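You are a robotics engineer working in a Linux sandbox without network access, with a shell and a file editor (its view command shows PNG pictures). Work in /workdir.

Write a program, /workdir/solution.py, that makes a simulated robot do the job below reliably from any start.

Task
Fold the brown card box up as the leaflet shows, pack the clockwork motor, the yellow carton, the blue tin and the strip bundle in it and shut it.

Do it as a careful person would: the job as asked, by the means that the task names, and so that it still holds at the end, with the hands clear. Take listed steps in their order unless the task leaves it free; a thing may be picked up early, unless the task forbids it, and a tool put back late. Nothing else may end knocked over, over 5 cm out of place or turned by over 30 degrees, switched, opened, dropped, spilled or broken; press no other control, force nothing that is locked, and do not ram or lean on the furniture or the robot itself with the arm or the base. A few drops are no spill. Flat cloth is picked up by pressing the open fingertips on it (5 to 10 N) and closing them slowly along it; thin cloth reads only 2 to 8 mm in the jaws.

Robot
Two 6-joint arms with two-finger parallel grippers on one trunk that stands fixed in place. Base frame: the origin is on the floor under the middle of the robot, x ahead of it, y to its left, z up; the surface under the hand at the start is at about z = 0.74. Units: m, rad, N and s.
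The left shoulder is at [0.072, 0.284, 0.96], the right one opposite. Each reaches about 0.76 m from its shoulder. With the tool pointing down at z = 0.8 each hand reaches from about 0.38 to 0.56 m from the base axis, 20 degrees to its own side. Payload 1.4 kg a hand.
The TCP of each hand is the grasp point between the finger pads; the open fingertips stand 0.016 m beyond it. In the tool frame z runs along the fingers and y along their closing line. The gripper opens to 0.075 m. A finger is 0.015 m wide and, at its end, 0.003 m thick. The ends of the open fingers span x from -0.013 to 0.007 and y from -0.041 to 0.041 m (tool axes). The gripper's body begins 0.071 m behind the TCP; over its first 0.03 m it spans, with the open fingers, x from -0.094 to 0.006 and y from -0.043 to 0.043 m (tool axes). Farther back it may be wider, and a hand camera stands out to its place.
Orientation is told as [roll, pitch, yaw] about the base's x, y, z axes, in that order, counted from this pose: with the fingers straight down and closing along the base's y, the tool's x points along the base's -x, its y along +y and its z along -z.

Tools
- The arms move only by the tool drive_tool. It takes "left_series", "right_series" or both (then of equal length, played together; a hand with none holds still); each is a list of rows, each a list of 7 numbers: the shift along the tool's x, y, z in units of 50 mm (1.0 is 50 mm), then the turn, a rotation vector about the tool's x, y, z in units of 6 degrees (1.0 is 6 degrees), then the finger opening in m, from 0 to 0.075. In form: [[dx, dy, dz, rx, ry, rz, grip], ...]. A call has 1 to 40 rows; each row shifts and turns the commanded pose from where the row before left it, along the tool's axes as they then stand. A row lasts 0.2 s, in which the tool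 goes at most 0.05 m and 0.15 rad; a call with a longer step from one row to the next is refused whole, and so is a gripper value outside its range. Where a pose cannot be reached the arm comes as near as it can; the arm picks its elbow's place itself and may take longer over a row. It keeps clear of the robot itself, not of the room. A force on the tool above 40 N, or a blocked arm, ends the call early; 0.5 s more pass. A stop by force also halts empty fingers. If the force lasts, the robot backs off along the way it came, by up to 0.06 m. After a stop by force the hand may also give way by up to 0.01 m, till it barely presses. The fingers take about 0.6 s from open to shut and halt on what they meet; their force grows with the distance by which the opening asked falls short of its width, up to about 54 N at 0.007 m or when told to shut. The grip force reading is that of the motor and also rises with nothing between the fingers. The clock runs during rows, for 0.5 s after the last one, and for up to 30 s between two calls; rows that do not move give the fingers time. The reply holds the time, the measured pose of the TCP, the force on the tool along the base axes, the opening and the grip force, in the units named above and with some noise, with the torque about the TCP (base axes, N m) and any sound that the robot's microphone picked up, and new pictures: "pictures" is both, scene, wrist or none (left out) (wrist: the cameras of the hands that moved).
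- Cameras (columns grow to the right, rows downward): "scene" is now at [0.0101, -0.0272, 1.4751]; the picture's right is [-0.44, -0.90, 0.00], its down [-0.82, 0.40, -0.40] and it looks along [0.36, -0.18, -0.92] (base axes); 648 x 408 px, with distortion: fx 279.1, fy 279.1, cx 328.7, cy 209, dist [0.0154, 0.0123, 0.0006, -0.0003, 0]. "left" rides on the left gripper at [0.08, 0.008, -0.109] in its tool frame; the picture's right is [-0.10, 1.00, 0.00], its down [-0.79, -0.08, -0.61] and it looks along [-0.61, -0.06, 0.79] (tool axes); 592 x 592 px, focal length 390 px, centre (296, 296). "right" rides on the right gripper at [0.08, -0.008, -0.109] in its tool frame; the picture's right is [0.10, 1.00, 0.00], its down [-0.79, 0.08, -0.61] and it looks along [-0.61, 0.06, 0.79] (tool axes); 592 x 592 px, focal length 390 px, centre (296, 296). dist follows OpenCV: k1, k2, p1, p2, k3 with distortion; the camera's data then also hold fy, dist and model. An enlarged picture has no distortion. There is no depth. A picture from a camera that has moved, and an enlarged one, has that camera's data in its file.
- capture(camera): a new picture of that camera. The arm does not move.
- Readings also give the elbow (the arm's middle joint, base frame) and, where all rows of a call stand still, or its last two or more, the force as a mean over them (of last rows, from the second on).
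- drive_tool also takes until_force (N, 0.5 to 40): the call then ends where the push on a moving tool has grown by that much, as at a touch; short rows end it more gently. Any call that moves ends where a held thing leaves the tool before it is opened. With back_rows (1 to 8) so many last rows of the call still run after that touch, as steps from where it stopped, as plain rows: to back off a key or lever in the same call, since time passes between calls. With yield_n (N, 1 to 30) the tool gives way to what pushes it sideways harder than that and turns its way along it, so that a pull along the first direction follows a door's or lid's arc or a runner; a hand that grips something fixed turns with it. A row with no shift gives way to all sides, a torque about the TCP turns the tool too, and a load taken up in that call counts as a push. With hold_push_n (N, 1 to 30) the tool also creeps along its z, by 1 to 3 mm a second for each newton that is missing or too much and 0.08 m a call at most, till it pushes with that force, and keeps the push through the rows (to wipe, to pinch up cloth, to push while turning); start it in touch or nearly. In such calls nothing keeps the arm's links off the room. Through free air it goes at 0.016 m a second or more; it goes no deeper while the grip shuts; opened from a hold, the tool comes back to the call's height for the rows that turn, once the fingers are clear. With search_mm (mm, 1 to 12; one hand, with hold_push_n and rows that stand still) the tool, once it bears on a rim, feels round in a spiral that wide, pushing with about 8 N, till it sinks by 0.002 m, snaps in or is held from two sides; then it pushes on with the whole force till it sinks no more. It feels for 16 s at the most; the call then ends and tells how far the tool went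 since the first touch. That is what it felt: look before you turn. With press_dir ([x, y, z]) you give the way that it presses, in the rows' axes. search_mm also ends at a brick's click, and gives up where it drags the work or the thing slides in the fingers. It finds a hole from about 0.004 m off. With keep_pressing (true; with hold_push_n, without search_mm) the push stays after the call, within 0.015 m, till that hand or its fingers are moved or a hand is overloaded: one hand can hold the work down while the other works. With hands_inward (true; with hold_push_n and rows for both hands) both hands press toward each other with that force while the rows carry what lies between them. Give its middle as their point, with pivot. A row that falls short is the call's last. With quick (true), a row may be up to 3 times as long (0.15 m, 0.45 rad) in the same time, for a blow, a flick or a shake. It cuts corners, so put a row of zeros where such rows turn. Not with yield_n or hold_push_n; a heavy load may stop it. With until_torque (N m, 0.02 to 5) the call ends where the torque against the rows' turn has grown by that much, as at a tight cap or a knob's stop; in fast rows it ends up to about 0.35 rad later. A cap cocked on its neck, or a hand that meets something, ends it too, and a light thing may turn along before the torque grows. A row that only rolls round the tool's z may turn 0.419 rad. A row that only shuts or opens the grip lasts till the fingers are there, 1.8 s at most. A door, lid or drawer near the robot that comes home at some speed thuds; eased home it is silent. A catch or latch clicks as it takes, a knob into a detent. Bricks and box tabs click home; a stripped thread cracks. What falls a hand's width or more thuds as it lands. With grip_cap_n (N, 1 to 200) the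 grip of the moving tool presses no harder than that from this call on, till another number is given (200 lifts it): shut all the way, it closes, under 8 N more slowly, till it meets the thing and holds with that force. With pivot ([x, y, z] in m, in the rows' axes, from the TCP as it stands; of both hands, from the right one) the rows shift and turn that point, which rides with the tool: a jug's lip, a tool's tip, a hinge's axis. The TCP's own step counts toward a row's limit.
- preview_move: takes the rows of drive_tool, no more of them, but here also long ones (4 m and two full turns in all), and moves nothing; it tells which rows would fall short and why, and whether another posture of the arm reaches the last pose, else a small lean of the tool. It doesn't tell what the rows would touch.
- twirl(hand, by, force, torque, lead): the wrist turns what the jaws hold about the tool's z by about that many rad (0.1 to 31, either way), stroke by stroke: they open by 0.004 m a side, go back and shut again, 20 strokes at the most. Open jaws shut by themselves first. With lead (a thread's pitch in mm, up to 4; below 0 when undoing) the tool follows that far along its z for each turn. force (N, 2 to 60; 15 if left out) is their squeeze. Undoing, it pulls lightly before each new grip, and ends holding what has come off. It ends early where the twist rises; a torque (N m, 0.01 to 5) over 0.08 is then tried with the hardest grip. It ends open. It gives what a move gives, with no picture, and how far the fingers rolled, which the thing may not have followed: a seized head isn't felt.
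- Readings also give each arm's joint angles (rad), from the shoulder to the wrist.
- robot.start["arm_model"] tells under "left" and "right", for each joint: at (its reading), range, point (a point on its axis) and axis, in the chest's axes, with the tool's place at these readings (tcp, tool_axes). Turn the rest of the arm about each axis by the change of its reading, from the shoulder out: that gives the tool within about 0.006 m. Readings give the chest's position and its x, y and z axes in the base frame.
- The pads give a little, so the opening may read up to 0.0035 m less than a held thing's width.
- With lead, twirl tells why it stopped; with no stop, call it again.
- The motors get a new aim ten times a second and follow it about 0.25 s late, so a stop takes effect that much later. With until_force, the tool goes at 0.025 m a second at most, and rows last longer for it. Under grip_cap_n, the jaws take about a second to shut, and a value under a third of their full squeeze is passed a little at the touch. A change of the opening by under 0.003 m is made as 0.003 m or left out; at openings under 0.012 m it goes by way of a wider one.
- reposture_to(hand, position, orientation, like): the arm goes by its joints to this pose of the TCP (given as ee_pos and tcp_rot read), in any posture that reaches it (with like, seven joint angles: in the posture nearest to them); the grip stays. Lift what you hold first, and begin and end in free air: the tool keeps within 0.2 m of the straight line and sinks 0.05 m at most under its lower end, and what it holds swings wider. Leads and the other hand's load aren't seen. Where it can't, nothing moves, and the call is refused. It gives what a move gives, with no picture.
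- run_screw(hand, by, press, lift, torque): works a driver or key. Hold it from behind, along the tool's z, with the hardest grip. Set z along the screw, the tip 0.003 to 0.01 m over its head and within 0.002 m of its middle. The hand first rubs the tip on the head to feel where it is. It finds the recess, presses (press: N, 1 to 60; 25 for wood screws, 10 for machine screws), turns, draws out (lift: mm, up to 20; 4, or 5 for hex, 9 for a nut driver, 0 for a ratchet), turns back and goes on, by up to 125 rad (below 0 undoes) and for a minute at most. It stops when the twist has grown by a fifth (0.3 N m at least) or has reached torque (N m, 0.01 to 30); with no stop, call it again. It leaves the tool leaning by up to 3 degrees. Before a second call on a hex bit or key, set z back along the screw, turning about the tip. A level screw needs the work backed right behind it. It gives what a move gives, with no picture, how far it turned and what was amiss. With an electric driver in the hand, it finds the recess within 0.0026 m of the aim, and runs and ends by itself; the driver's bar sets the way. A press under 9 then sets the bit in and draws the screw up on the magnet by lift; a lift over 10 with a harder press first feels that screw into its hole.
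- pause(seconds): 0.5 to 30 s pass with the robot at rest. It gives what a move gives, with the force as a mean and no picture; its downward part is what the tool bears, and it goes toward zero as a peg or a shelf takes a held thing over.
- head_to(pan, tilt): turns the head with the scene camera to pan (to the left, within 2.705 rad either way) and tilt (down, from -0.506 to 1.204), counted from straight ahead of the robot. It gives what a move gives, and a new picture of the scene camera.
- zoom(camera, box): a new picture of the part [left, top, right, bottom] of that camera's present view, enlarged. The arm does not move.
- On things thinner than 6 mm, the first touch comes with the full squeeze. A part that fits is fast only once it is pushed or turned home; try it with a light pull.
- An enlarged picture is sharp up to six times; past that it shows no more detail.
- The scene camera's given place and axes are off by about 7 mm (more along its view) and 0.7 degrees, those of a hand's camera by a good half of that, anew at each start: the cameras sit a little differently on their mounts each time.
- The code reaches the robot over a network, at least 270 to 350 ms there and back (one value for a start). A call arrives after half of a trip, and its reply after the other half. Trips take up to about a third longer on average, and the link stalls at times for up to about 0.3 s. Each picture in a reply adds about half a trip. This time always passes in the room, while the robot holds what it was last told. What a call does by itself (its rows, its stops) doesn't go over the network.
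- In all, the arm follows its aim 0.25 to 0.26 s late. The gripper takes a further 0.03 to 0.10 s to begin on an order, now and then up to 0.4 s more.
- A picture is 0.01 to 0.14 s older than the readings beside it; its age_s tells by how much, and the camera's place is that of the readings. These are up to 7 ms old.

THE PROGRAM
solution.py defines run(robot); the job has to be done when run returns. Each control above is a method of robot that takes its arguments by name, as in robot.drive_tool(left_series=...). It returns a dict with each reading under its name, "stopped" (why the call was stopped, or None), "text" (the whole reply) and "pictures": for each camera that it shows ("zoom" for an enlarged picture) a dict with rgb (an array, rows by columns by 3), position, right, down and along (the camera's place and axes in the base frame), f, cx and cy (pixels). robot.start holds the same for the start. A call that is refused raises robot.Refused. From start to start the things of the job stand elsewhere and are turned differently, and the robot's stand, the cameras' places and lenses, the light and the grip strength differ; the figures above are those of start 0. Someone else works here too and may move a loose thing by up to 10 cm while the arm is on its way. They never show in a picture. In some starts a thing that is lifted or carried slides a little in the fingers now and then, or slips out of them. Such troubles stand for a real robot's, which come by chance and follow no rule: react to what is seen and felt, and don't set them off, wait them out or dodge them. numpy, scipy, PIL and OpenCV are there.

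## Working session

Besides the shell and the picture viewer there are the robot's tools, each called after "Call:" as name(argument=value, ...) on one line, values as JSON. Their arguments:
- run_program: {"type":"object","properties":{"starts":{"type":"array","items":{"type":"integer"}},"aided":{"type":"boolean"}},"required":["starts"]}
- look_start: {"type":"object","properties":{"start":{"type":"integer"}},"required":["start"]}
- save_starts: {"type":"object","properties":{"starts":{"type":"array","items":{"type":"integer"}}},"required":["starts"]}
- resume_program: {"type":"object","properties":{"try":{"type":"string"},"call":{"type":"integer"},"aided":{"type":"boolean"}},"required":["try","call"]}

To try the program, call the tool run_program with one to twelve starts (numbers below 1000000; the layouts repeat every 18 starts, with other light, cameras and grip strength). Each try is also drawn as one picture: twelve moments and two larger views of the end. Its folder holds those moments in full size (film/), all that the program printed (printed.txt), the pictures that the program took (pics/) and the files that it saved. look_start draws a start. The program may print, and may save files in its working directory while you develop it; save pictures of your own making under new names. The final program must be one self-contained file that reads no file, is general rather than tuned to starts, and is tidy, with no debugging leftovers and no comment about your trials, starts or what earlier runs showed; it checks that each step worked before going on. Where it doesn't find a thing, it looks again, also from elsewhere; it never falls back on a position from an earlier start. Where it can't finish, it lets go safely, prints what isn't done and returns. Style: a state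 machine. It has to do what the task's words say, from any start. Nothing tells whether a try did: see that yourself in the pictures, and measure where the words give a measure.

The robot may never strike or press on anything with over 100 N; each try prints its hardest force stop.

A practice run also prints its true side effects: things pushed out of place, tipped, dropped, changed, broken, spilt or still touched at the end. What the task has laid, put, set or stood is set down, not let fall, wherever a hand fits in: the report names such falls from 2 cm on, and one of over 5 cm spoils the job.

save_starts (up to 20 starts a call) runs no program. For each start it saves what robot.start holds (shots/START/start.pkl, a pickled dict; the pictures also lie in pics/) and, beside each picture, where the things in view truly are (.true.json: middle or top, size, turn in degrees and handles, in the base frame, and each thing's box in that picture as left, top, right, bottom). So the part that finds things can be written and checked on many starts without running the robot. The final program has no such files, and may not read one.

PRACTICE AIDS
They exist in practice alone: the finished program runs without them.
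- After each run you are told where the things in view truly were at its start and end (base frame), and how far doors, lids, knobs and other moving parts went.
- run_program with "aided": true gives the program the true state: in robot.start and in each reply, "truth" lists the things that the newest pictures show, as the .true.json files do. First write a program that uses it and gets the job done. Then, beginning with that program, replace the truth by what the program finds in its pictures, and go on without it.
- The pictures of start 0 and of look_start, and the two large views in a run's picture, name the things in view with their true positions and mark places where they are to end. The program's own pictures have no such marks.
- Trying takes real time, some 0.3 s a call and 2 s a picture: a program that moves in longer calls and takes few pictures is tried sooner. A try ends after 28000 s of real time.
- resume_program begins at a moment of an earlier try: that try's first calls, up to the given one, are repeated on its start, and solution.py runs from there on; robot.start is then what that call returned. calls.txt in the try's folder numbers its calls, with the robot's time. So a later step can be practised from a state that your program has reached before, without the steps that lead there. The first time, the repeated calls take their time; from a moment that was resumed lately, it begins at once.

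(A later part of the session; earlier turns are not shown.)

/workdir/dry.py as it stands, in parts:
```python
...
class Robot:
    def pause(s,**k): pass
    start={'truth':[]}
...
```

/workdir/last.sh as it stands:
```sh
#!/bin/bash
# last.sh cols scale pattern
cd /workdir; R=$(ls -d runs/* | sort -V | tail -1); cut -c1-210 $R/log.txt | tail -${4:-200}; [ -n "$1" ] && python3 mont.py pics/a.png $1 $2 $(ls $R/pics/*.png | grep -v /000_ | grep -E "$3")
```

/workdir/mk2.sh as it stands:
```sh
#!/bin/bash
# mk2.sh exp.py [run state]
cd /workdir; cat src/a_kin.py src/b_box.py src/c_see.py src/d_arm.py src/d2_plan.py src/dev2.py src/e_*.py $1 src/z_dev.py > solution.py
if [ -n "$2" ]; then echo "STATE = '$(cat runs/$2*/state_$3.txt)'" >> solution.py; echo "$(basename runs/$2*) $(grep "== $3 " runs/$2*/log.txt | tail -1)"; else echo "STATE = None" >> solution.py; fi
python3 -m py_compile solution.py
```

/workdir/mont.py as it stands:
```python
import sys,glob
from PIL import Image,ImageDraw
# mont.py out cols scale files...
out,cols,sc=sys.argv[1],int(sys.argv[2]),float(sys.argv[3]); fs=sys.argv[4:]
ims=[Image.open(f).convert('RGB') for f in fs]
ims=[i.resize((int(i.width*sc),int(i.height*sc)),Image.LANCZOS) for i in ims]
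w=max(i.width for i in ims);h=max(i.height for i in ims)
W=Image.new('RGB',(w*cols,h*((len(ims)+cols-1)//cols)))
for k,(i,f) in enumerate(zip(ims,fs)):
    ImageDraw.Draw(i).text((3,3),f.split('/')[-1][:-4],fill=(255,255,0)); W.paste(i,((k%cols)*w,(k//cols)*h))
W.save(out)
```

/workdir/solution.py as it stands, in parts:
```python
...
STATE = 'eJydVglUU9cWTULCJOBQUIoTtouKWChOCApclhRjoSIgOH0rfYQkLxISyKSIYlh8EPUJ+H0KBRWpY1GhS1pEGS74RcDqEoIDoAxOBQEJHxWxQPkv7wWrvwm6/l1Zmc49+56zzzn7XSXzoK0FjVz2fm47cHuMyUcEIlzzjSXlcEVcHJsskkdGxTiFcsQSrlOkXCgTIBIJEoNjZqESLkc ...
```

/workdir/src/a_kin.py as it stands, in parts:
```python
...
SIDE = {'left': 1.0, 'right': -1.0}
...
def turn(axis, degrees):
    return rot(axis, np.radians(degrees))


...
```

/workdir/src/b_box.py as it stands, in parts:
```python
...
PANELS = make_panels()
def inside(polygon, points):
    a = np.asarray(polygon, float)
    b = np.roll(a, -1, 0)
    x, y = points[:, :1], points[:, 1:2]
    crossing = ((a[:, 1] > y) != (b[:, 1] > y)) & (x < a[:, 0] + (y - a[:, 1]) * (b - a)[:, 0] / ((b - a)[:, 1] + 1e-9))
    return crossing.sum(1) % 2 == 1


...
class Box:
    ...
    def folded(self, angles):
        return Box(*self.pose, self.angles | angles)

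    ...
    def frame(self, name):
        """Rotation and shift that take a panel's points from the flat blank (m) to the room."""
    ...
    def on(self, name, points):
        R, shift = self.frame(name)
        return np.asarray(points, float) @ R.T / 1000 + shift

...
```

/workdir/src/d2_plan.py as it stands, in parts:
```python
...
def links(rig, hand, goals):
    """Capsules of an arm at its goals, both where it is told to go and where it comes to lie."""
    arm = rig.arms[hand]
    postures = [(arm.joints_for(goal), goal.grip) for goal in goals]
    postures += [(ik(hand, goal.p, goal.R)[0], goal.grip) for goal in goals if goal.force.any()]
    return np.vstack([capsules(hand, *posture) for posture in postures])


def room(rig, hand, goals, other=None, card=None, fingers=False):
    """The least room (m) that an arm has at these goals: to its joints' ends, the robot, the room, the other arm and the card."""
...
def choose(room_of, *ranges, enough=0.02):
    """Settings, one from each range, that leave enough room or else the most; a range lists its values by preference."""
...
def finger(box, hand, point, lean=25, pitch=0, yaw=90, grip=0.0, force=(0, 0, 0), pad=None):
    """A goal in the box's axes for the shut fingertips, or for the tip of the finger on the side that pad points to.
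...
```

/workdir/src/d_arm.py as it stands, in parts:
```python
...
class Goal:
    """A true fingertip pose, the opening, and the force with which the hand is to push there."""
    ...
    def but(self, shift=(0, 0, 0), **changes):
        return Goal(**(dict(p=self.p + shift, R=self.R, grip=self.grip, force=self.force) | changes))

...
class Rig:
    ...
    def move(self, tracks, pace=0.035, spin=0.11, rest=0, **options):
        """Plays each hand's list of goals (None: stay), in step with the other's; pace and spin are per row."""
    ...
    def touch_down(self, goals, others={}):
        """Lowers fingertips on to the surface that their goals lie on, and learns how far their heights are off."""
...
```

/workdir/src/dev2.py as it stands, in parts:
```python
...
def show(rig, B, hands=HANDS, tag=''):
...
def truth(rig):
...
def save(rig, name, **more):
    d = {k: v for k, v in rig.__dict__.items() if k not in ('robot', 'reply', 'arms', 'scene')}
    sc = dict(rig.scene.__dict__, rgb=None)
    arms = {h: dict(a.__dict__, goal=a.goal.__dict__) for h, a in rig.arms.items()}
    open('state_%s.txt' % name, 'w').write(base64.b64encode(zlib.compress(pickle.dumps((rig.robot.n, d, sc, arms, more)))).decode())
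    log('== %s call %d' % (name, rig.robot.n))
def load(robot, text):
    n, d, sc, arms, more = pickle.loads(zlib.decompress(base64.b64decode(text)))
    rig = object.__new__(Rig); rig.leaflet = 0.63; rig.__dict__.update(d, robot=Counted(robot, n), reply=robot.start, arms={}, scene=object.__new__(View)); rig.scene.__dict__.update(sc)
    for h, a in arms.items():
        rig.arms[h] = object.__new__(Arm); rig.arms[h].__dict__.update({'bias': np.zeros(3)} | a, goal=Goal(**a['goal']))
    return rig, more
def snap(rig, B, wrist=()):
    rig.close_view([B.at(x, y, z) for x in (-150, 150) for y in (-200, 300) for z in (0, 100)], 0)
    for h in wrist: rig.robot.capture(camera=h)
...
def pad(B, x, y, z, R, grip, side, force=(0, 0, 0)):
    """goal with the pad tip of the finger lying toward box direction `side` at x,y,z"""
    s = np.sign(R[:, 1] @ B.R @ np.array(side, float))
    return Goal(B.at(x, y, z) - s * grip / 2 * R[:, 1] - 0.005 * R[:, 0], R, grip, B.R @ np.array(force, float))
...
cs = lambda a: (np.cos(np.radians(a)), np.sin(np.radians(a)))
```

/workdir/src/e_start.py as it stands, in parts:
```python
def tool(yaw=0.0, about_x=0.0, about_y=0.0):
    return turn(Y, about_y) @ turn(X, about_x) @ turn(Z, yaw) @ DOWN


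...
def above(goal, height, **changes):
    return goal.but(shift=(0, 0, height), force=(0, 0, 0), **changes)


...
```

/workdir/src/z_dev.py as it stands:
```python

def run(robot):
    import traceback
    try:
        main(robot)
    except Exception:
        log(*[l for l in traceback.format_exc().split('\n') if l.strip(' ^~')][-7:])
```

View /workdir/pics/a.png

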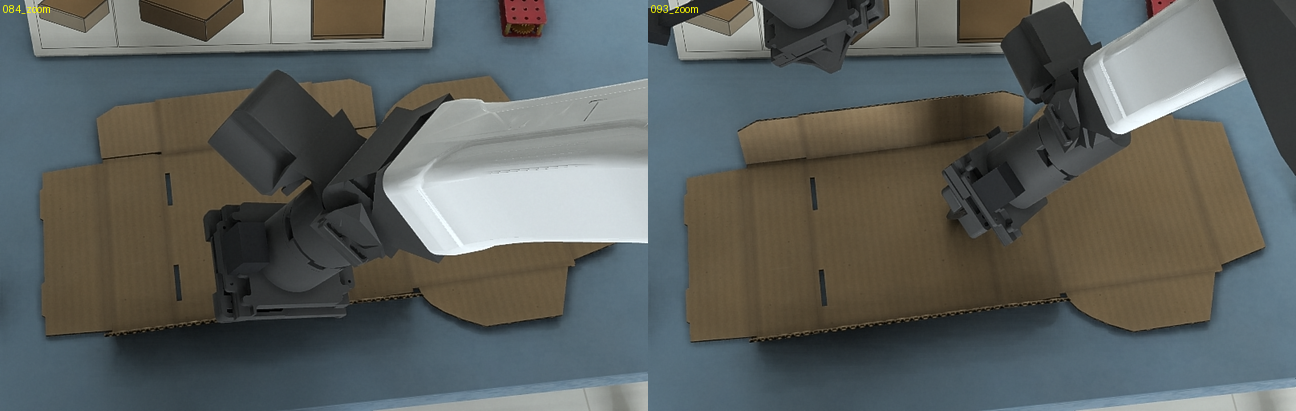

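```bash
cd /workdir
cp e2.py s2.py
cat >> src/d2_plan.py <<'E'
BLADE = np.array([(6 - t * (13 + 0.75 * h), s * (3 + 0.123 * h), -h) for h in range(0, 80, 5) for t in (0, 0.25, 0.5, 0.75, 1) for s in (1, -1)])


def against(box, name, spot, R, force=0.0, gap=0.0):
    """A goal for the shut fingers to lie against a panel's outer face, with their tips at a spot of the flat blank."""
    M, shift = box.frame(name)
    p = box.on(name, (*spot, 0))
    local = (p + BLADE @ R.T / 1000 - shift) @ M * 1000
    depth = local[inside(PANELS[name][3], local), 2].max(initial=0)
    return Goal(p - M[:, 2] * (depth + gap) / 1000, R, 0.0, M[:, 2] * force)


def attitude(box, hand, lean=25, pitch=0, yaw=90):
    """Tool axes: the hand leans to its own side, pitches away from the robot, and has its camera toward the robot at yaw 0."""
    return box.tool(-SIDE[hand] * yaw, SIDE[hand] * lean, pitch)


E
cat > e2.py <<'E'
def main(robot):
    rig, more = load(robot, STATE)
    B = truth(rig).folded({})
    for side, s in (('far', -1), ('near', 1)):
        name = side + ' front ear'
        def push(a, lean, pitch, yaw, f=None, gap=0):
            return against(B.folded({name: a}), name, (s * 118, -123), attitude(B, 'left', lean, pitch, yaw), min(2.5, a * 0.08) if f is None else f, gap)
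        other = links(rig, 'right', [rig.arms['right'].goal])
        k = choose(lambda *k: room(rig, 'left', [push(0, *k, gap=12), push(90, *k), push(140, *k)], other), (30, 20, 40), (0, 10, -10, 20), (90, 105, 75))
        rig.move({'left': [above(rig.arms['left'].goal, 0.0), above(push(0, *k, gap=12), 0.06), push(0, *k, gap=12), None]}); show(rig, B)
        for aa in ((0, 15, 30, 45), (60, 75, 90), (105, 120, 140)):
            rig.move({'left': [push(a, *k) for a in aa]}, pace=0.015); show(rig, B, ['left'])
        if s == 1:
            rig.robot.pause(seconds=20); show(rig, B, ['left'])
        rig.move({'left': [push(110, *k, 1), push(80, *k, 0), push(70, *k, 0, 6), above(push(70, *k, 0, 6), 0.06)]}, pace=0.025); show(rig, B)
        snap(rig, B)
    rig.pose = truth(rig).pose; save(rig, 'ears')
E
./mk2.sh e2.py 036 sides; python3 dry.py
```

```text
036_start5 == sides call 65
   choose [30, 0, 90] 20 8 -> 0 l[-126 -123 20]e[-1 0 1]F[0 0 -0] r[-1
   choose [30, 0, 90] 20 8 -> 0 l[129 -122 15]e[-2 1 2]F[-0 1 -2] r[-1
Traceback (most recent call last):   File "<string>", line 938, in run   File "<string>", line 930, in main   File "<string>", line 794, in f AttributeError: 'NoneType' object has no attribute 'get' -> 
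dry done 13
```

Call:
resume_program(try="036_start5", call=65, aided=true)

```text
start 5: the program ran to its end; ended at 185 s after 13 calls; force stops 0; side effects: spares box is still touched; picture: runs/037_start5/film.png
truly, at the start (base frame, m): brown card box middle [0.406, -0.016, 0.741], turned -170.0 degrees; brown card box inside top [0.406, -0.018, 0.743], turned -170.0 degrees; yellow carton middle [0.293, 0.322, 0.751], turned 83.0 degrees; blue tin middle [0.36, 0.245, 0.751], turned 101.0 degrees; strip bundle middle [0.418, -0.434, 0.748], turned 124.0 degrees; brown card box right back ear middle [0.307, -0.143, 0.741], turned to 0.0 degrees (shut 90.0, open 0.0); brown card box right front ear middle [0.27, 0.069, 0.741], turned to -0.0 degrees (shut 90.0, open 0.0); brown card box right lid wing middle [0.336, -0.248, 0.741], turned to 0.0 degrees (shut 90.0, open 0.0); brown card box right side middle [0.288, -0.037, 0.741], turned to 0.0 degrees (shut 90.0, open 0.0); brown card box back wall middle [0.425, -0.124, 0.741], turned to -0.0 degrees (shut 90.0, open 0.0); brown card box wall top middle [0.382, 0.122, 0.741], turned to -0.0 degrees (shut 90.0, open 0.0); brown card box inner wall middle [0.377, 0.152, 0.741], turned to -0.0 degrees (shut 90.0, open 0.0); brown card box front wall middle [0.387, 0.091, 0.741], turned to -0.0 degrees (shut 90.0, open 0.0); brown card box lid middle [0.442, -0.226, 0.741], turned to 0.0 degrees (shut 90.0, open 0.0); brown card box lid flap middle [0.459, -0.324, 0.741], turned to 0.0 degrees (shut 90.0, open 0.0); brown card box left back ear middle [0.542, -0.102, 0.741], turned to 0.0 degrees (shut 90.0, open 0.0)
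truly, at the end (base frame, m): brown card box middle [0.418, -0.014, 0.741], turned -178.0 degrees; clockwork motor middle [0.646, -0.328, 0.751], turned 173.0 degrees; brown card box inside top [0.418, -0.016, 0.743], turned -178.0 degrees; yellow carton middle [0.293, 0.322, 0.751], turned 83.0 degrees; blue tin middle [0.36, 0.245, 0.751], turned 101.0 degrees; strip bundle middle [0.418, -0.434, 0.748], turned 124.0 degrees; brown card box back wall middle [0.422, -0.123, 0.742], turned to 2.1 degrees (shut 90.0, open 0.0); brown card box right front ear middle [0.333, 0.063, 0.78], turned to 87.0 degrees (shut 90.0, open 0.0); brown card box left back ear middle [0.527, -0.117, 0.765], turned to -1.3 degrees (shut 90.0, open 0.0); brown card box left side middle [0.522, -0.01, 0.766], turned to 61.3 degrees (shut 90.0, open 0.0); brown card box right back ear middle [0.315, -0.126, 0.764], turned to -1.3 degrees (shut 90.0, open 0.0); brown card box right side middle [0.312, -0.018, 0.765], turned to 58.0 degrees (shut 90.0, open 0.0); brown card box front wall middle [0.413, 0.095, 0.742], turned to 0.0 degrees (shut 90.0, open 0.0); brown card box wall top middle [0.412, 0.126, 0.742], turned to -0.1 degrees (shut 90.0, open 0.0); brown card box inner wall middle [0.411, 0.157, 0.742], turned to -0.0 degrees (shut 90.0, open 0.0); brown card box lid middle [0.426, -0.227, 0.745], turned to -1.2 degrees (shut 90.0, open 0.0)
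truly, parts that move: brown card box right back ear turns from 90 (shut) to 0 (open) degrees: 0 at the start, -1.3 to 0 on the way, -1.3 at the end; brown card box right front ear turns from 90 (shut) to 0 (open) degrees: -0 at the start, -0.2 to 145.7 on the way, 87 at the end; brown card box right lid wing turns from 90 (shut) to 0 (open) degrees: 0 at the start, 0 to 0 on the way, -0 at the end; brown card box right side turns from 90 (shut) to 0 (open) degrees: 0 at the start, 0 to 84.6 on the way, 58 at the end; brown card box back wall turns from 90 (shut) to 0 (open) degrees: -0 at the start, -0 to 2.8 on the way, 2.1 at the end; brown card box wall top turns from 90 (shut) to 0 (open) degrees: -0 at the start, -0.1 to -0 on the way, -0.1 at the end; brown card box inner wall turns from 90 (shut) to 0 (open) degrees: -0 at the start, -0 to -0 on the way, -0 at the end; brown card box front wall turns from 90 (shut) to 0 (open) degrees: -0 at the start, -0 to 0.5 on the way, 0 at the end
```

```bash
cd /workdir && sed -i 's/    def pause(s,\*\*k): pass//' dry.py && ./last.sh 2 1 zoom
```

```text
   choose [30, 0, 90] 20 8
144 l[-125 -124 20]e[0 -1 1]F[0 0 -0] r[-5 46 7]e[6 3 2]F[-1 -1 -22] | -0 0 -0 FS74 NS67 BW2
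146 l[-70 -117 28]e[9 3 -5]F[1 1 1] | -0 0 -0 FS89 NS67 FFE40 BW2
148 l[-58 -78 41]e[-2 10 2]F[0 1 1] | -0 0 -0 FS81 NS67 FFE99 BW2
149 l[-78 -41 43]e[-12 7 6]F[-0 0 -0] | -0 0 -0 FS61 NS67 FFE144 BW2
152 l[-63 -113 92]e[2 -1 -5]F[0 -0 1] r[-6 46 7]e[6 3 2]F[-1 -1 -22] | -0 0 -0 FS61 NS67 FFE74 BW2
   choose [30, 0, 90] 20 8
155 l[129 -122 14]e[-2 1 1]F[-0 0 -1] r[-6 46 7]e[6 3 2]F[-1 -1 -22] | -0 0 -0 FS61 NS67 FFE74 BW2
158 l[76 -115 37]e[-8 7 3]F[-1 0 1] | -0 0 -0 FS61 NS85 FFE74 NFE40 BW2
159 l[63 -80 46]e[3 8 2]F[-0 1 0] | -0 -0 -0 FS61 NS81 FFE74 NFE96 BW2
161 l[83 -44 38]e[12 4 -1]F[0 0 -0] | -0 -0 -0 FS61 NS58 FFE74 NFE146 BW2
161 l[83 -44 38]e[12 4 -1]F[0 0 -0] | -1 -1 0 FS61 NS58 FFE74 NFE146 BW2
184 l[70 -115 94]e[1 -3 -6]F[0 -1 3] r[-6 45 7]e[5 3 2]F[-1 -1 -21] | -1 -1 0 FS61 NS58 FFE74 NFE87 BW2
== ears call 78
```

View /workdir/pics/a.png

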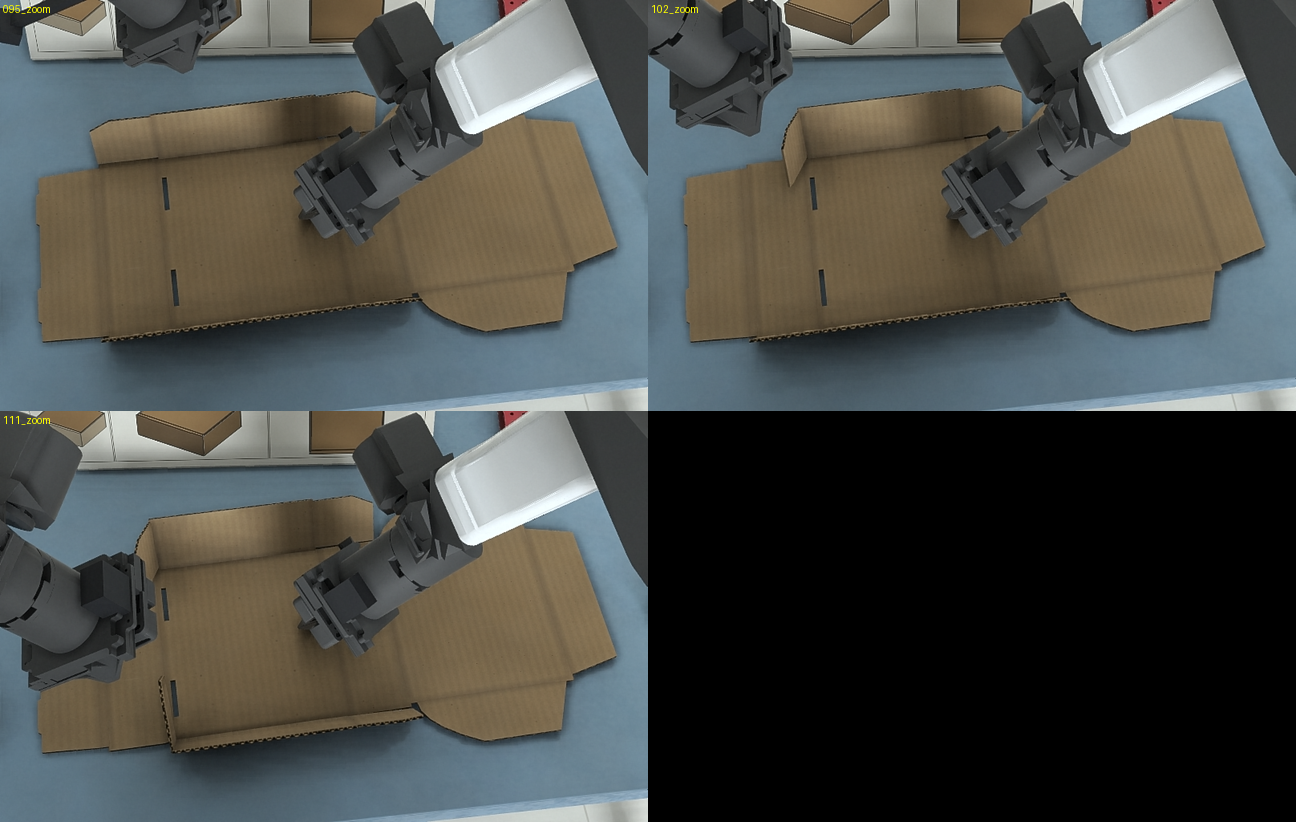

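```bash
cd /workdir && cp e2.py s3.py
cat > e2.py <<'E'
def main(robot):
    rig, more = load(robot, STATE)
    B = truth(rig).folded({})
    def P(y, z, lean=8, g=0.04, F=(0, 0, 0), d=0):
        G = finger(B, 'left', (0, y, z), lean, 0, 0, g, F, pad=-Y); return G.but(shift=G.R[:, 2] * d / 1000)
    rig.move({'left': [P(-207, 90), P(-207, 10)]})
    rig.touch_down({'left': P(-207, 0)})
    rig.move({'left': [P(-207, -2), P(-191, -2.5), P(-195, -2.5, F=(0, 6, -1))]}, pace=0.006); show(rig, B)
    def lift(a, t, N, f=None, d=0, g=0.04):
        c, s = cs(a); f = min(2.5, a * 0.15 + 0.3) if f is None else f
        return P(-81.5 - 115 * c, 115 * s, t, g, N * np.array([0, c, -s]) + f * np.array([0, -s * -1, c]), d)
    for a in (4, 9, 15, 22, 30, 38):
        rig.move({'left': [lift(a, 8 - a / 5, min(9, 7 + a / 8))]}, pace=0.02); show(rig, B, ['left'])
    snap(rig, B)
    rig.move({'left': [lift(a, 4, 4, f=0) for a in (30, 20)]}, pace=0.025); show(rig, B, ['left'])
    rig.move({'left': [P(-205, 40), P(-207, 60, g=0)]}, pace=0.02); show(rig, B)
    rig.pose = truth(rig).pose; save(rig, 'set')
    B = truth(rig).folded({}); name = 'far front ear'
    def push(a, f=None, gap=0):
        return against(B.folded({name: a}), name, (-118, -123), attitude(B, 'left', 30), 1.5 if f is None else f, gap)
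    rig.move({'left': [P(-207, 110, g=0), above(push(70, 0, 8), 0.07), push(70, 0, 8)]})
    for t in (5, 10, 30, 60):
        rig.move({'left': [push(a) for a in (90, 105, 120, 140)]}, pace=0.015); show(rig, B, ['left'])
        for _ in range(1 + t // 31): rig.robot.pause(seconds=min(t, 30))
        rig.move({'left': [push(110, 0), push(80, 0), push(70, 0, 6)]}, pace=0.025); show(rig, B, ['left'], str(t))
E
./mk2.sh e2.py 037 ears; python3 dry.py
```

```text
037_start5 == ears call 78
dry done 20
```

Call:
resume_program(try="037_start5", call=78, aided=true)

```text
start 5: the program ran to its end; ended at 336 s after 26 calls; force stops 0; side effects: spares box is still touched; picture: runs/038_start5/film.png
truly, at the start (base frame, m): brown card box middle [0.406, -0.016, 0.741], turned -170.0 degrees; brown card box inside top [0.406, -0.018, 0.743], turned -170.0 degrees; yellow carton middle [0.293, 0.322, 0.751], turned 83.0 degrees; blue tin middle [0.36, 0.245, 0.751], turned 101.0 degrees; strip bundle middle [0.418, -0.434, 0.748], turned 124.0 degrees; brown card box right back ear middle [0.307, -0.143, 0.741], turned to 0.0 degrees (shut 90.0, open 0.0); brown card box right front ear middle [0.27, 0.069, 0.741], turned to -0.0 degrees (shut 90.0, open 0.0); brown card box right lid wing middle [0.336, -0.248, 0.741], turned to 0.0 degrees (shut 90.0, open 0.0); brown card box right side middle [0.288, -0.037, 0.741], turned to 0.0 degrees (shut 90.0, open 0.0); brown card box back wall middle [0.425, -0.124, 0.741], turned to -0.0 degrees (shut 90.0, open 0.0); brown card box wall top middle [0.382, 0.122, 0.741], turned to -0.0 degrees (shut 90.0, open 0.0); brown card box inner wall middle [0.377, 0.152, 0.741], turned to -0.0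 degrees (shut 90.0, open 0.0); brown card box front wall middle [0.387, 0.091, 0.741], turned to -0.0 degrees (shut 90.0, open 0.0); brown card box lid middle [0.442, -0.226, 0.741], turned to 0.0 degrees (shut 90.0, open 0.0); brown card box lid flap middle [0.459, -0.324, 0.741], turned to 0.0 degrees (shut 90.0, open 0.0); brown card box left back ear middle [0.542, -0.102, 0.741], turned to 0.0 degrees (shut 90.0, open 0.0)
truly, at the end (base frame, m): brown card box middle [0.419, -0.013, 0.741], turned -177.0 degrees; clockwork motor middle [0.646, -0.328, 0.751], turned 173.0 degrees; brown card box inside top [0.419, -0.015, 0.743], turned -177.0 degrees; yellow carton middle [0.293, 0.322, 0.751], turned 83.0 degrees; blue tin middle [0.36, 0.245, 0.751], turned 101.0 degrees; strip bundle middle [0.418, -0.434, 0.748], turned 124.0 degrees; brown card box left front ear middle [0.493, 0.07, 0.779], turned to 86.6 degrees (shut 90.0, open 0.0); brown card box back wall middle [0.424, -0.122, 0.743], turned to 2.2 degrees (shut 90.0, open 0.0); brown card box front wall middle [0.414, 0.096, 0.742], turned to 0.0 degrees (shut 90.0, open 0.0); brown card box wall top middle [0.412, 0.127, 0.742], turned to 13.2 degrees (shut 90.0, open 0.0); brown card box inner wall middle [0.411, 0.156, 0.749], turned to -0.4 degrees (shut 90.0, open 0.0); brown card box left back ear middle [0.529, -0.116, 0.766], turned to -1.2 degrees (shut 90.0, open 0.0); brown card box left side middle [0.523, -0.008, 0.766], turned to 62.4 degrees (shut 90.0, open 0.0); brown card box right back ear middle [0.318, -0.126, 0.764], turned to -1.2 degrees (shut 90.0, open 0.0); brown card box right side middle [0.313, -0.018, 0.765], turned to 58.0 degrees (shut 90.0, open 0.0); brown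 card box lid middle [0.429, -0.226, 0.745], turned to -1.2 degrees (shut 90.0, open 0.0)
truly, parts that move: brown card box right back ear turns from 90 (shut) to 0 (open) degrees: 0 at the start, -1.3 to 0 on the way, -1.2 at the end; brown card box right front ear turns from 90 (shut) to 0 (open) degrees: -0 at the start, -0.2 to 145.7 on the way, 87 at the end; brown card box right lid wing turns from 90 (shut) to 0 (open) degrees: 0 at the start, 0 to 0 on the way, 0 at the end; brown card box right side turns from 90 (shut) to 0 (open) degrees: 0 at the start, 0 to 84.6 on the way, 58 at the end; brown card box back wall turns from 90 (shut) to 0 (open) degrees: -0 at the start, -0 to 2.2 on the way, 2.2 at the end; brown card box wall top turns from 90 (shut) to 0 (open) degrees: -0 at the start, -0.1 to 28.3 on the way, 13.2 at the end; brown card box inner wall turns from 90 (shut) to 0 (open) degrees: -0 at the start, -0.4 to 15.2 on the way, -0.4 at the end; brown card box front wall turns from 90 (shut) to 0 (open) degrees: -0 at the start, -0 to 9.3 on the way, 0 at the end
```

```bash
cd /workdir && ./last.sh 2 1 zoom
```

```text
   touch left -0.7 1.5 [-0.  -0.6 -3.8]
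194 l[1 -173 3]e[1 2 3]F[-0 6 -2]o40.5 r[-6 46 7]e[5 2 2]F[-1 -1 -21] | -0 -0 -0 FS61 NS58 FFE74 NFE87 BW2
195 l[1 -173 7]e[1 3 -4]F[-0 7 2]o40.8 | -0 0 -0 FS61 NS58 FFE74 NFE87 FW2 BW2
196 l[1 -172 19]e[1 3 -1]F[-0 8 1]o40.8 | -0 0 -0 FS61 NS58 FFE74 NFE87 FW4 WT4 IW4 BW2
197 l[1 -169 32]e[1 4 0]F[-0 9 -0]o40.8 | -0 0 -0 FS61 NS58 FFE74 NFE87 FW6 WT9 IW9 BW2
198 l[1 -163 44]e[1 5 -0]F[0 8 -1]o40.8 | -0 0 -0 FS61 NS58 FFE74 NFE87 FW9 WT14 IW13 BW2
199 l[2 -151 57]e[2 10 -1]F[0 8 -1]o40.5 | -0 0 -0 FS61 NS58 FFE74 NFE87 FW9 WT28 IW15 BW2
200 l[-4 -104 70]e[-4 49 -1]F[0 1 -0]o39.9 | -0 0 -0 FS61 NS58 FFE74 NFE87 WT13 BW2
202 l[-4 -146 42]e[-4 24 1]F[0 -0 -0]o39.9 | -0 0 -0 FS61 NS58 FFE74 NFE87 WT13 BW2
204 l[-0 -208 56]e[-0 -1 -4]F[0 -0 2] r[-7 46 8]e[4 3 2]F[-1 -1 -21] | -0 0 -0 FS61 NS58 FFE74 NFE87 WT13 BW2
== set call 90
211 l[-79 -45 43]e[-4 3 2]F[-0 0 -0] | -0 0 0 FS62 NS58 FFE143 NFE87 WT13 BW2
219 5 l[-74 -113 40]e[-0 -1 -2]F[0 0 1] | -0 0 0 FS62 NS58 FFE84 NFE87 WT13 BW2
222 l[-80 -45 43]e[-5 3 2]F[-0 0 -0] | -0 0 0 FS62 NS58 FFE145 NFE87 WT13 BW2
234 10 l[-73 -114 37]e[1 -1 -5]F[1 -0 2] | -0 0 0 FS62 NS58 FFE86 NFE87 WT13 BW2
237 l[-81 -46 43]e[-6 2 2]F[-0 1 -0] | -0 0 0 FS62 NS58 FFE145 NFE87 WT13 BW2
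269 30 l[-73 -114 38]e[1 -1 -3]F[0 -0 1] | -1 -0 0 FS62 NS58 FFE86 NFE87 WT13 BW2
272 l[-80 -46 41]e[-5 2 -0]F[-0 0 0] | -1 -0 0 FS62 NS58 FFE145 NFE87 WT13 BW2
335 60 l[-72 -113 37]e[2 0 -5]F[0 -1 2] | -1 -0 0 FS62 NS58 FFE87 NFE87 WT13 BW2
```

```bash
cd /workdir && cp e2.py s4.py
cat > e2.py <<'E'
def main(robot):
    rig, more = load(robot, STATE)
    B = truth(rig).folded({})
    for name, s in (('far', -1), ('near', 1)):
        def push(a, f=0, gap=0):
            return against(B.folded({name: a}), name, (s * 135, -45), attitude(B, 'left', 30, 10 * -s), f, gap)
        rig.move({'left': [above(rig.arms['left'].goal, 0.05), above(push(58, 0, 10), 0.06), push(58, 0, 10)]})
        for a in (70, 80, 92):
            rig.move({'left': [push(a, 1)]}, pace=0.01, rest=2); show(rig, B, ['left'])
        rig.move({'left': [push(58, 0, 10)]}, pace=0.01); show(rig, B, ['left'])
    def P(y, z, lean=8, g=0.04, F=(0, 0, 0), d=0):
        G = finger(B, 'left', (0, y, z), lean, 0, 0, g, F, pad=-Y); return G.but(shift=G.R[:, 2] * d / 1000)
    def chain(fw, wt, g=0.0, F=0, depth=28, rel=0):
        C = B.folded({'front': fw, 'top': wt, 'inner': 0})
        p = B.local(C.on('inner', (0, -197 + depth, 1.5))); c, s = cs(fw)
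        return P(p[1], p[2], 90 - fw - wt - rel, g, (0, F * s, F * c))
    g = 0.05
    rig.move({'left': [above(rig.arms['left'].goal, 0.06), P(-215, 90, 45, g), P(-210, 10, 45, g), P(-210, 1, 45, g), P(-192, 1, 45, g)]}); show(rig, B, ['left'])
    rig.move({'left': [P(-180, 6, 48, g), P(-168, 16, 48, g)]}, pace=0.01); show(rig, B, ['left'])
    rig.move({'left': [chain(0, 45, g), chain(0, 45)]}, pace=0.01, rest=2); show(rig, B, ['left'])
    snap(rig, B)
    for k in ((15, 40, 0, 4), (35, 35, 0, 5), (60, 30, 0, 4), (80, 30, 0, 3), (92, 30, 0, 3)):
        rig.move({'left': [chain(*k)]}, pace=0.015); show(rig, B, ['left'])
    rig.robot.pause(seconds=3)
    snap(rig, B); rig.pose = truth(rig).pose; save(rig, 'wall')
    rig.move({'left': [chain(70, 25), chain(60, 25, 0.04), chain(60, 25, 0.04, depth=-25)]}, pace=0.015); show(rig, B)
    snap(rig, B); rig.pose = truth(rig).pose; save(rig, 'free')
E
./mk2.sh e2.py 038 set; python3 dry.py
```

```text
038_start5 == set call 90
   !! ik left 3 4 [0.64 1.17 0.59 1.58 1.8  0.76] -0.05 -> 0 l[-0 -79 85]e[-0 1 -1]F[-0 3 1]
   !! ik left 1 2 [0.71 1.41 0.23 1.87 1.93 0.89] -0.41 -> 0 l[24 -84 79]e[24 -21 -5]F[-0 3 -0]
   !! ik left 0 10 [0.67 1.38 0.23 1.81 1.87 0.82] -0.28 -> 0 l[1 -96 137]e[1 0 1]F[-0 -0 -0]o40.0 r
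dry done 23
```

```bash
cd /workdir && python3 - <<'E'
s=open('e2.py').read()
s=s.replace("G = finger(B, 'left', (0, y, z), lean, 0, 0, g, F, pad=-Y); return G.but(shift=G.R[:, 2] * d / 1000)","R = turn(B.R @ X, lean) @ B.tool(0, 0, 15); return pad(B, 0, y, z, R, g, -Y, F)")
s=s.replace("(80, 30, 0, 3), (92, 30, 0, 3)","(80, 25, 0, 3), (92, 20, 0, 3)")
open('e2.py','w').write(s)
E
./mk2.sh e2.py 038 set; python3 dry.py
```

```text
038_start5 == set call 90
dry done 20
```

Call:
resume_program(try="038_start5", call=90, aided=true)

```text
start 5: the program ran to its end; ended at 253 s after 23 calls; force stops 0; side effects: spares box is still touched; picture: runs/039_start5/film.png
truly, at the start (base frame, m): brown card box middle [0.406, -0.016, 0.741], turned -170.0 degrees; brown card box inside top [0.406, -0.018, 0.743], turned -170.0 degrees; yellow carton middle [0.293, 0.322, 0.751], turned 83.0 degrees; blue tin middle [0.36, 0.245, 0.751], turned 101.0 degrees; strip bundle middle [0.418, -0.434, 0.748], turned 124.0 degrees; brown card box right back ear middle [0.307, -0.143, 0.741], turned to 0.0 degrees (shut 90.0, open 0.0); brown card box right front ear middle [0.27, 0.069, 0.741], turned to -0.0 degrees (shut 90.0, open 0.0); brown card box right lid wing middle [0.336, -0.248, 0.741], turned to 0.0 degrees (shut 90.0, open 0.0); brown card box right side middle [0.288, -0.037, 0.741], turned to 0.0 degrees (shut 90.0, open 0.0); brown card box back wall middle [0.425, -0.124, 0.741], turned to -0.0 degrees (shut 90.0, open 0.0); brown card box wall top middle [0.382, 0.122, 0.741], turned to -0.0 degrees (shut 90.0, open 0.0); brown card box inner wall middle [0.377, 0.152, 0.741], turned to -0.0 degrees (shut 90.0, open 0.0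); brown card box front wall middle [0.387, 0.091, 0.741], turned to -0.0 degrees (shut 90.0, open 0.0); brown card box lid middle [0.442, -0.226, 0.741], turned to 0.0 degrees (shut 90.0, open 0.0); brown card box lid flap middle [0.459, -0.324, 0.741], turned to 0.0 degrees (shut 90.0, open 0.0); brown card box left back ear middle [0.542, -0.102, 0.741], turned to 0.0 degrees (shut 90.0, open 0.0)
truly, at the end (base frame, m): brown card box middle [0.42, -0.013, 0.741], turned -178.0 degrees; clockwork motor middle [0.646, -0.328, 0.751], turned 173.0 degrees; brown card box inside top [0.42, -0.015, 0.743], turned -178.0 degrees; yellow carton middle [0.293, 0.322, 0.751], turned 83.0 degrees; blue tin middle [0.36, 0.245, 0.751], turned 101.0 degrees; strip bundle middle [0.418, -0.434, 0.748], turned 124.0 degrees; brown card box back wall middle [0.423, -0.122, 0.743], turned to 2.2 degrees (shut 90.0, open 0.0); brown card box inner wall middle [0.415, 0.116, 0.816], turned to 2.4 degrees (shut 90.0, open 0.0); brown card box wall top middle [0.416, 0.105, 0.787], turned to 15.8 degrees (shut 90.0, open 0.0); brown card box left back ear middle [0.525, -0.117, 0.767], turned to -1.2 degrees (shut 90.0, open 0.0); brown card box left side middle [0.521, -0.009, 0.767], turned to 69.5 degrees (shut 90.0, open 0.0); brown card box right back ear middle [0.32, -0.124, 0.767], turned to -1.2 degrees (shut 90.0, open 0.0); brown card box right side middle [0.317, -0.016, 0.767], turned to 66.8 degrees (shut 90.0, open 0.0); brown card box front wall middle [0.416, 0.086, 0.763], turned to 50.7 degrees (shut 90.0, open 0.0); brown card box right front ear middle [0.342, 0.064, 0.778], turned to 87.0 degrees (shut 90.0, open 0.0); brown card box left front ear middle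 [0.491, 0.076, 0.777], turned to 74.3 degrees (shut 90.0, open 0.0)
truly, parts that move: brown card box right back ear turns from 90 (shut) to 0 (open) degrees: 0 at the start, -1.3 to 0 on the way, -1.2 at the end; brown card box right front ear turns from 90 (shut) to 0 (open) degrees: -0 at the start, -0 to 98.4 on the way, 87 at the end; brown card box right lid wing turns from 90 (shut) to 0 (open) degrees: 0 at the start, 0 to 0 on the way, 0 at the end; brown card box right side turns from 90 (shut) to 0 (open) degrees: 0 at the start, 0 to 91.9 on the way, 66.8 at the end; brown card box back wall turns from 90 (shut) to 0 (open) degrees: -0 at the start, -0 to 2.2 on the way, 2.2 at the end; brown card box wall top turns from 90 (shut) to 0 (open) degrees: -0 at the start, -0.1 to 30.1 on the way, 15.8 at the end; brown card box inner wall turns from 90 (shut) to 0 (open) degrees: -0 at the start, -0.4 to 15.2 on the way, 2.4 at the end; brown card box front wall turns from 90 (shut) to 0 (open) degrees: -0 at the start, -0 to 92.6 on the way, 50.7 at the end
```

```bash
cd /workdir && ./last.sh 2 1 zoom
```

```text
211 l[-116 -47 33]e[3 -2 -5]F[1 -0 1] | -0 0 0 FS75 NS58 FFE74 NFE87 WT13 BW2
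213 l[-108 -46 37]e[3 -1 -5]F[1 -0 1] | -0 0 0 FS82 NS58 FFE74 NFE87 WT13 BW2
214 l[-98 -46 38]e[-1 -1 -7]F[2 -1 2] | -0 0 0 FS92 NS58 FFE74 NFE87 WT13 BW2
216 l[-138 -45 25]e[0 0 1]F[-0 0 -0] | -0 0 0 FS74 NS58 FFE74 NFE87 WT13 BW2
222 l[118 -44 37]e[-1 1 -0]F[-1 -0 1] | -0 0 0 FS74 NS74 FFE74 NFE87 WT13 BW2
224 l[109 -45 41]e[-1 0 -1]F[-1 0 1] | -0 0 0 FS74 NS82 FFE74 NFE87 WT13 BW2
225 l[100 -45 43]e[2 -0 -2]F[-1 -0 1] | -0 0 0 FS74 NS92 FFE74 NFE87 WT13 BW2
227 l[139 -45 21]e[-0 -0 -2]F[-0 -0 1] | -0 0 0 FS74 NS67 FFE74 NFE87 WT13 BW2
233 l[-5 -176 22]e[-0 -1 3]F[-0 1 -1]o49.8 | -0 -0 -0 FS74 NS67 FFE74 NFE87 WT13 BW2
234 l[-5 -158 30]e[0 -6 -5]F[-0 2 0]o50.1 | -0 -0 0 FS74 NS67 FFE74 NFE87 FW3 WT18 IW3 BW2
237 l[-6 -161 28]e[-1 -0 2]F[0 0 -1]o2.1 | -1 -0 -0 FS74 NS67 FFE74 NFE87 FW3 WT30 IW11 BW2
239 l[-6 -154 45]e[-1 0 2]F[-0 1 3]o2.1 | -1 -0 -0 FS74 NS67 FFE74 NFE87 FW17 WT29 IW8 BW2
240 l[-6 -135 70]e[-1 4 5]F[-0 3 2]o2.1 | -1 -1 -1 FS74 NS67 FFE74 NFE87 FW41 WT24 IW5 BW2
242 l[-6 -103 88]e[-1 6 5]F[-0 3 1]o2.1 | -1 -1 -1 FS71 NS67 FFE80 NFE87 FW66 WT20 IW3 BW2
244 l[-6 -78 91]e[-1 5 3]F[0 2 -0]o2.1 | -1 -1 -1 FS70 NS67 FFE87 NFE87 FW83 WT19 IW2 BW2
245 l[-6 -63 90]e[-1 4 2]F[0 3 -1]o2.1 | -2 -1 -1 FS70 NS67 FFE98 NFE98 FW93 WT18 IW2 BW2
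== wall call 111
252 l[-4 -98 132]e[1 -1 -5]F[0 -0 2]o39.6 r[-7 45 7]e[3 2 2]F[-1 -0 -21] | -2 -1 -1 FS70 NS67 FFE74 NFE87 FW51 WT16 IW2 BW2
== free call 113
```

View /workdir/pics/a.png

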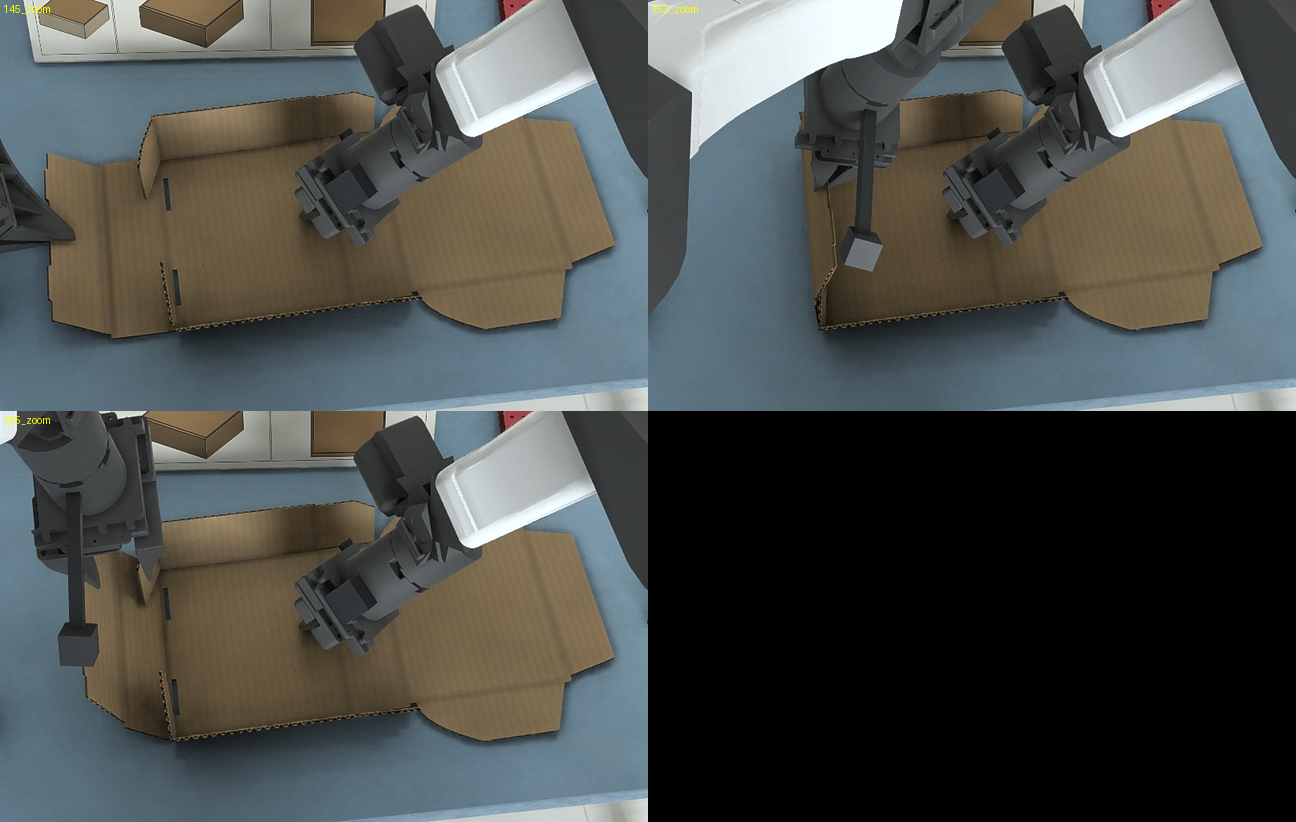

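```bash
cd /workdir && cp e2.py s5.py
cat > e2.py <<'E'
def main(robot):
    rig, more = load(robot, STATE)
    B = truth(rig).folded({})
    def P(y, z, lean=8, g=0.06, F=(0, 0, 0)):
        R = turn(B.R @ X, lean) @ B.tool(0, 0, 15); return pad(B, 0, y, z, R, g, Y, F)
    rig.move({'left': [P(-100, 140, 20), P(-165, 130, 25), P(-155, 80, 25)]}); show(rig, B, ['left'])
    for k in ((-120, 90, 20, .06, (0, 1, 0)), (-85, 95, 15, .06, (0, 2, 0)), (-58, 86, 10, .06, (0, 2, -1)), (-44, 70, 5, .06, (0, 0, -3)), (-42, 56, 5, .06, (0, -1, -4)), (-43, 42, 0, .06, (0, -2, -5)), (-48, 30, 0, .055, (0, -3, -5))):
        rig.move({'left': [P(*k)]}, pace=0.012, rest=1); show(rig, B, ['left'])
    snap(rig, B); rig.pose = truth(rig).pose; save(rig, 'over')
    for g in (0.04, 0.03, 0.02, 0.012, 0.0):
        rig.move({'left': [P(-78 + g * 500, 24, 0, g, (0, 0, -3))]}, pace=0.012, rest=2); show(rig, B, ['left'])
    snap(rig, B)
    rig.move({'left': [P(-63, 26, 0, 0.03), P(-63, 100, 0, 0.03), P(-160, 130, 20, 0.03)]}, pace=0.02); show(rig, B)
    snap(rig, B); rig.pose = truth(rig).pose; save(rig, 'locked')
E
./mk2.sh e2.py 039 free; python3 dry.py
```

```text
039_start5 == free call 113
dry done 17
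```

Call:
resume_program(try="039_start5", call=113, aided=true)

```text
start 5: the program ran to its end; ended at 281 s after 17 calls; force stops 0; side effects: spares box is still touched; picture: runs/040_start5/film.png
truly, at the start (base frame, m): brown card box middle [0.406, -0.016, 0.741], turned -170.0 degrees; brown card box inside top [0.406, -0.018, 0.743], turned -170.0 degrees; yellow carton middle [0.293, 0.322, 0.751], turned 83.0 degrees; blue tin middle [0.36, 0.245, 0.751], turned 101.0 degrees; strip bundle middle [0.418, -0.434, 0.748], turned 124.0 degrees; brown card box right back ear middle [0.307, -0.143, 0.741], turned to 0.0 degrees (shut 90.0, open 0.0); brown card box right front ear middle [0.27, 0.069, 0.741], turned to -0.0 degrees (shut 90.0, open 0.0); brown card box right lid wing middle [0.336, -0.248, 0.741], turned to 0.0 degrees (shut 90.0, open 0.0); brown card box right side middle [0.288, -0.037, 0.741], turned to 0.0 degrees (shut 90.0, open 0.0); brown card box back wall middle [0.425, -0.124, 0.741], turned to -0.0 degrees (shut 90.0, open 0.0); brown card box wall top middle [0.382, 0.122, 0.741], turned to -0.0 degrees (shut 90.0, open 0.0); brown card box inner wall middle [0.377, 0.152, 0.741], turned to -0.0 degrees (shut 90.0, open 0.0); brown card box front wall middle [0.387, 0.091, 0.741], turned to -0.0 degrees (shut 90.0, open 0.0); brown card box lid middle [0.442, -0.226, 0.741], turned to 0.0 degrees (shut 90.0, open 0.0); brown card box lid flap middle [0.459, -0.324, 0.741], turned to 0.0 degrees (shut 90.0, open 0.0); brown card box left back ear middle [0.542, -0.102, 0.741], turned to 0.0 degrees (shut 90.0, open 0.0)
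truly, at the end (base frame, m): brown card box middle [0.42, -0.013, 0.741], turned -178.0 degrees; clockwork motor middle [0.646, -0.328, 0.751], turned 173.0 degrees; brown card box inside top [0.42, -0.014, 0.743], turned -178.0 degrees; yellow carton middle [0.293, 0.322, 0.751], turned 83.0 degrees; blue tin middle [0.36, 0.245, 0.751], turned 101.0 degrees; strip bundle middle [0.418, -0.434, 0.748], turned 124.0 degrees; brown card box back wall middle [0.424, -0.122, 0.743], turned to 2.2 degrees (shut 90.0, open 0.0); brown card box inner wall middle [0.416, 0.096, 0.821], turned to 12.1 degrees (shut 90.0, open 0.0); brown card box left back ear middle [0.525, -0.117, 0.767], turned to -1.2 degrees (shut 90.0, open 0.0); brown card box wall top middle [0.416, 0.099, 0.791], turned to 27.6 degrees (shut 90.0, open 0.0); brown card box left side middle [0.521, -0.009, 0.768], turned to 70.5 degrees (shut 90.0, open 0.0); brown card box right back ear middle [0.321, -0.124, 0.767], turned to -1.2 degrees (shut 90.0, open 0.0); brown card box right side middle [0.318, -0.016, 0.767], turned to 67.0 degrees (shut 90.0, open 0.0); brown card box front wall middle [0.417, 0.084, 0.765], turned to 57.0 degrees (shut 90.0, open 0.0); brown card box lid middle [0.428, -0.226, 0.745], turned to -1.2 degrees (shut 90.0, open 0.0); brown card box left front ear middle [0.491, 0.074, 0.777], turned to 78.0 degrees (shut 90.0, open 0.0)
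truly, parts that move: brown card box right back ear turns from 90 (shut) to 0 (open) degrees: 0 at the start, -1.3 to 0 on the way, -1.2 at the end; brown card box right front ear turns from 90 (shut) to 0 (open) degrees: -0 at the start, -0 to 137.1 on the way, 137.1 at the end; brown card box right lid wing turns from 90 (shut) to 0 (open) degrees: 0 at the start, 0 to 0 on the way, 0 at the end; brown card box right side turns from 90 (shut) to 0 (open) degrees: 0 at the start, 0 to 91.9 on the way, 67 at the end; brown card box back wall turns from 90 (shut) to 0 (open) degrees: -0 at the start, -0 to 2.2 on the way, 2.2 at the end; brown card box wall top turns from 90 (shut) to 0 (open) degrees: -0 at the start, -0 to 50.5 on the way, 27.6 at the end; brown card box inner wall turns from 90 (shut) to 0 (open) degrees: -0 at the start, -0.4 to 26.2 on the way, 12.1 at the end; brown card box front wall turns from 90 (shut) to 0 (open) degrees: -0 at the start, -0 to 99.7 on the way, 57 at the end
```

```bash
cd /workdir && ./last.sh 2 1 zoom
```

```text
255 l[-6 -183 68]e[-1 -0 -1]F[0 -0 1]o59.7 | 0 0 0 FS70 NS67 FFE74 NFE87 FW51 WT16 IW2 BW2
257 l[-4 -147 79]e[1 2 -2]F[0 -0 1]o59.4 | 0 0 0 FS69 NS67 FFE76 NFE87 FW60 WT16 IW2 BW2
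259 l[-3 -110 89]e[1 5 0]F[-0 1 0]o59.4 | 0 0 0 FS68 NS67 FFE87 NFE87 FW83 WT18 IW2 BW2
261 l[-3 -81 86]e[1 6 3]F[-0 1 -2]o59.4 | 0 0 0 FS69 NS67 FFE107 NFE107 FW96 WT26 IW7 BW2
262 l[-5 -68 78]e[0 6 9]F[-1 -0 -6]o59.7 | 0 0 0 FS69 NS68 FFE120 NFE120 FW99 WT39 IW13 BW2
264 l[-6 -66 72]e[-1 6 18]F[-2 -0 -10]o59.7 | -0 0 0 FS71 NS70 FFE126 NFE126 FW99 WT44 IW16 BW2
265 l[-6 -64 72]e[-2 9 29]F[-3 -2 -15]o59.7 | -0 0 0 FS72 NS71 FFE130 NFE130 FW100 WT45 IW20 BW2
267 l[-7 -60 70]e[-2 16 39]F[-4 -2 -19]o54.0 | -0 0 0 FS73 NS72 FFE132 NFE132 FW100 WT45 IW24 BW2
== over call 122
270 l[-6 -53 68]e[-1 25 42]F[-4 -0 -18]o39.6 | -0 0 0 FS74 NS74 FFE134 NFE135 FW100 WT46 IW26 BW2
271 l[-6 -48 68]e[-1 30 42]F[-4 -1 -17]o30.0 | -0 0 0 FS74 NS74 FFE135 NFE136 FW99 WT46 IW26 BW2
273 l[-6 -44 68]e[-1 34 42]F[-4 -1 -17]o20.7 | -0 0 0 FS74 NS74 FFE136 NFE136 FW99 WT47 IW26 BW2
275 l[-7 -43 67]e[-2 35 42]F[-4 -1 -16]o12.6 | -0 0 0 FS75 NS75 FFE136 NFE137 FW99 WT49 IW25 BW2
276 l[-9 -43 67]e[-4 35 42]F[-4 -1 -16] | -0 -0 0 FS75 NS75 FFE137 NFE137 FW99 WT50 IW24 BW2
280 l[-4 -175 124]e[0 -0 -2]F[0 -0 1]o30.0 r[-6 46 7]e[3 2 2]F[-1 -0 -20] | -0 -0 0 FS70 NS67 FFE78 NFE137 FW57 WT28 IW12 BW2
== locked call 130
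```

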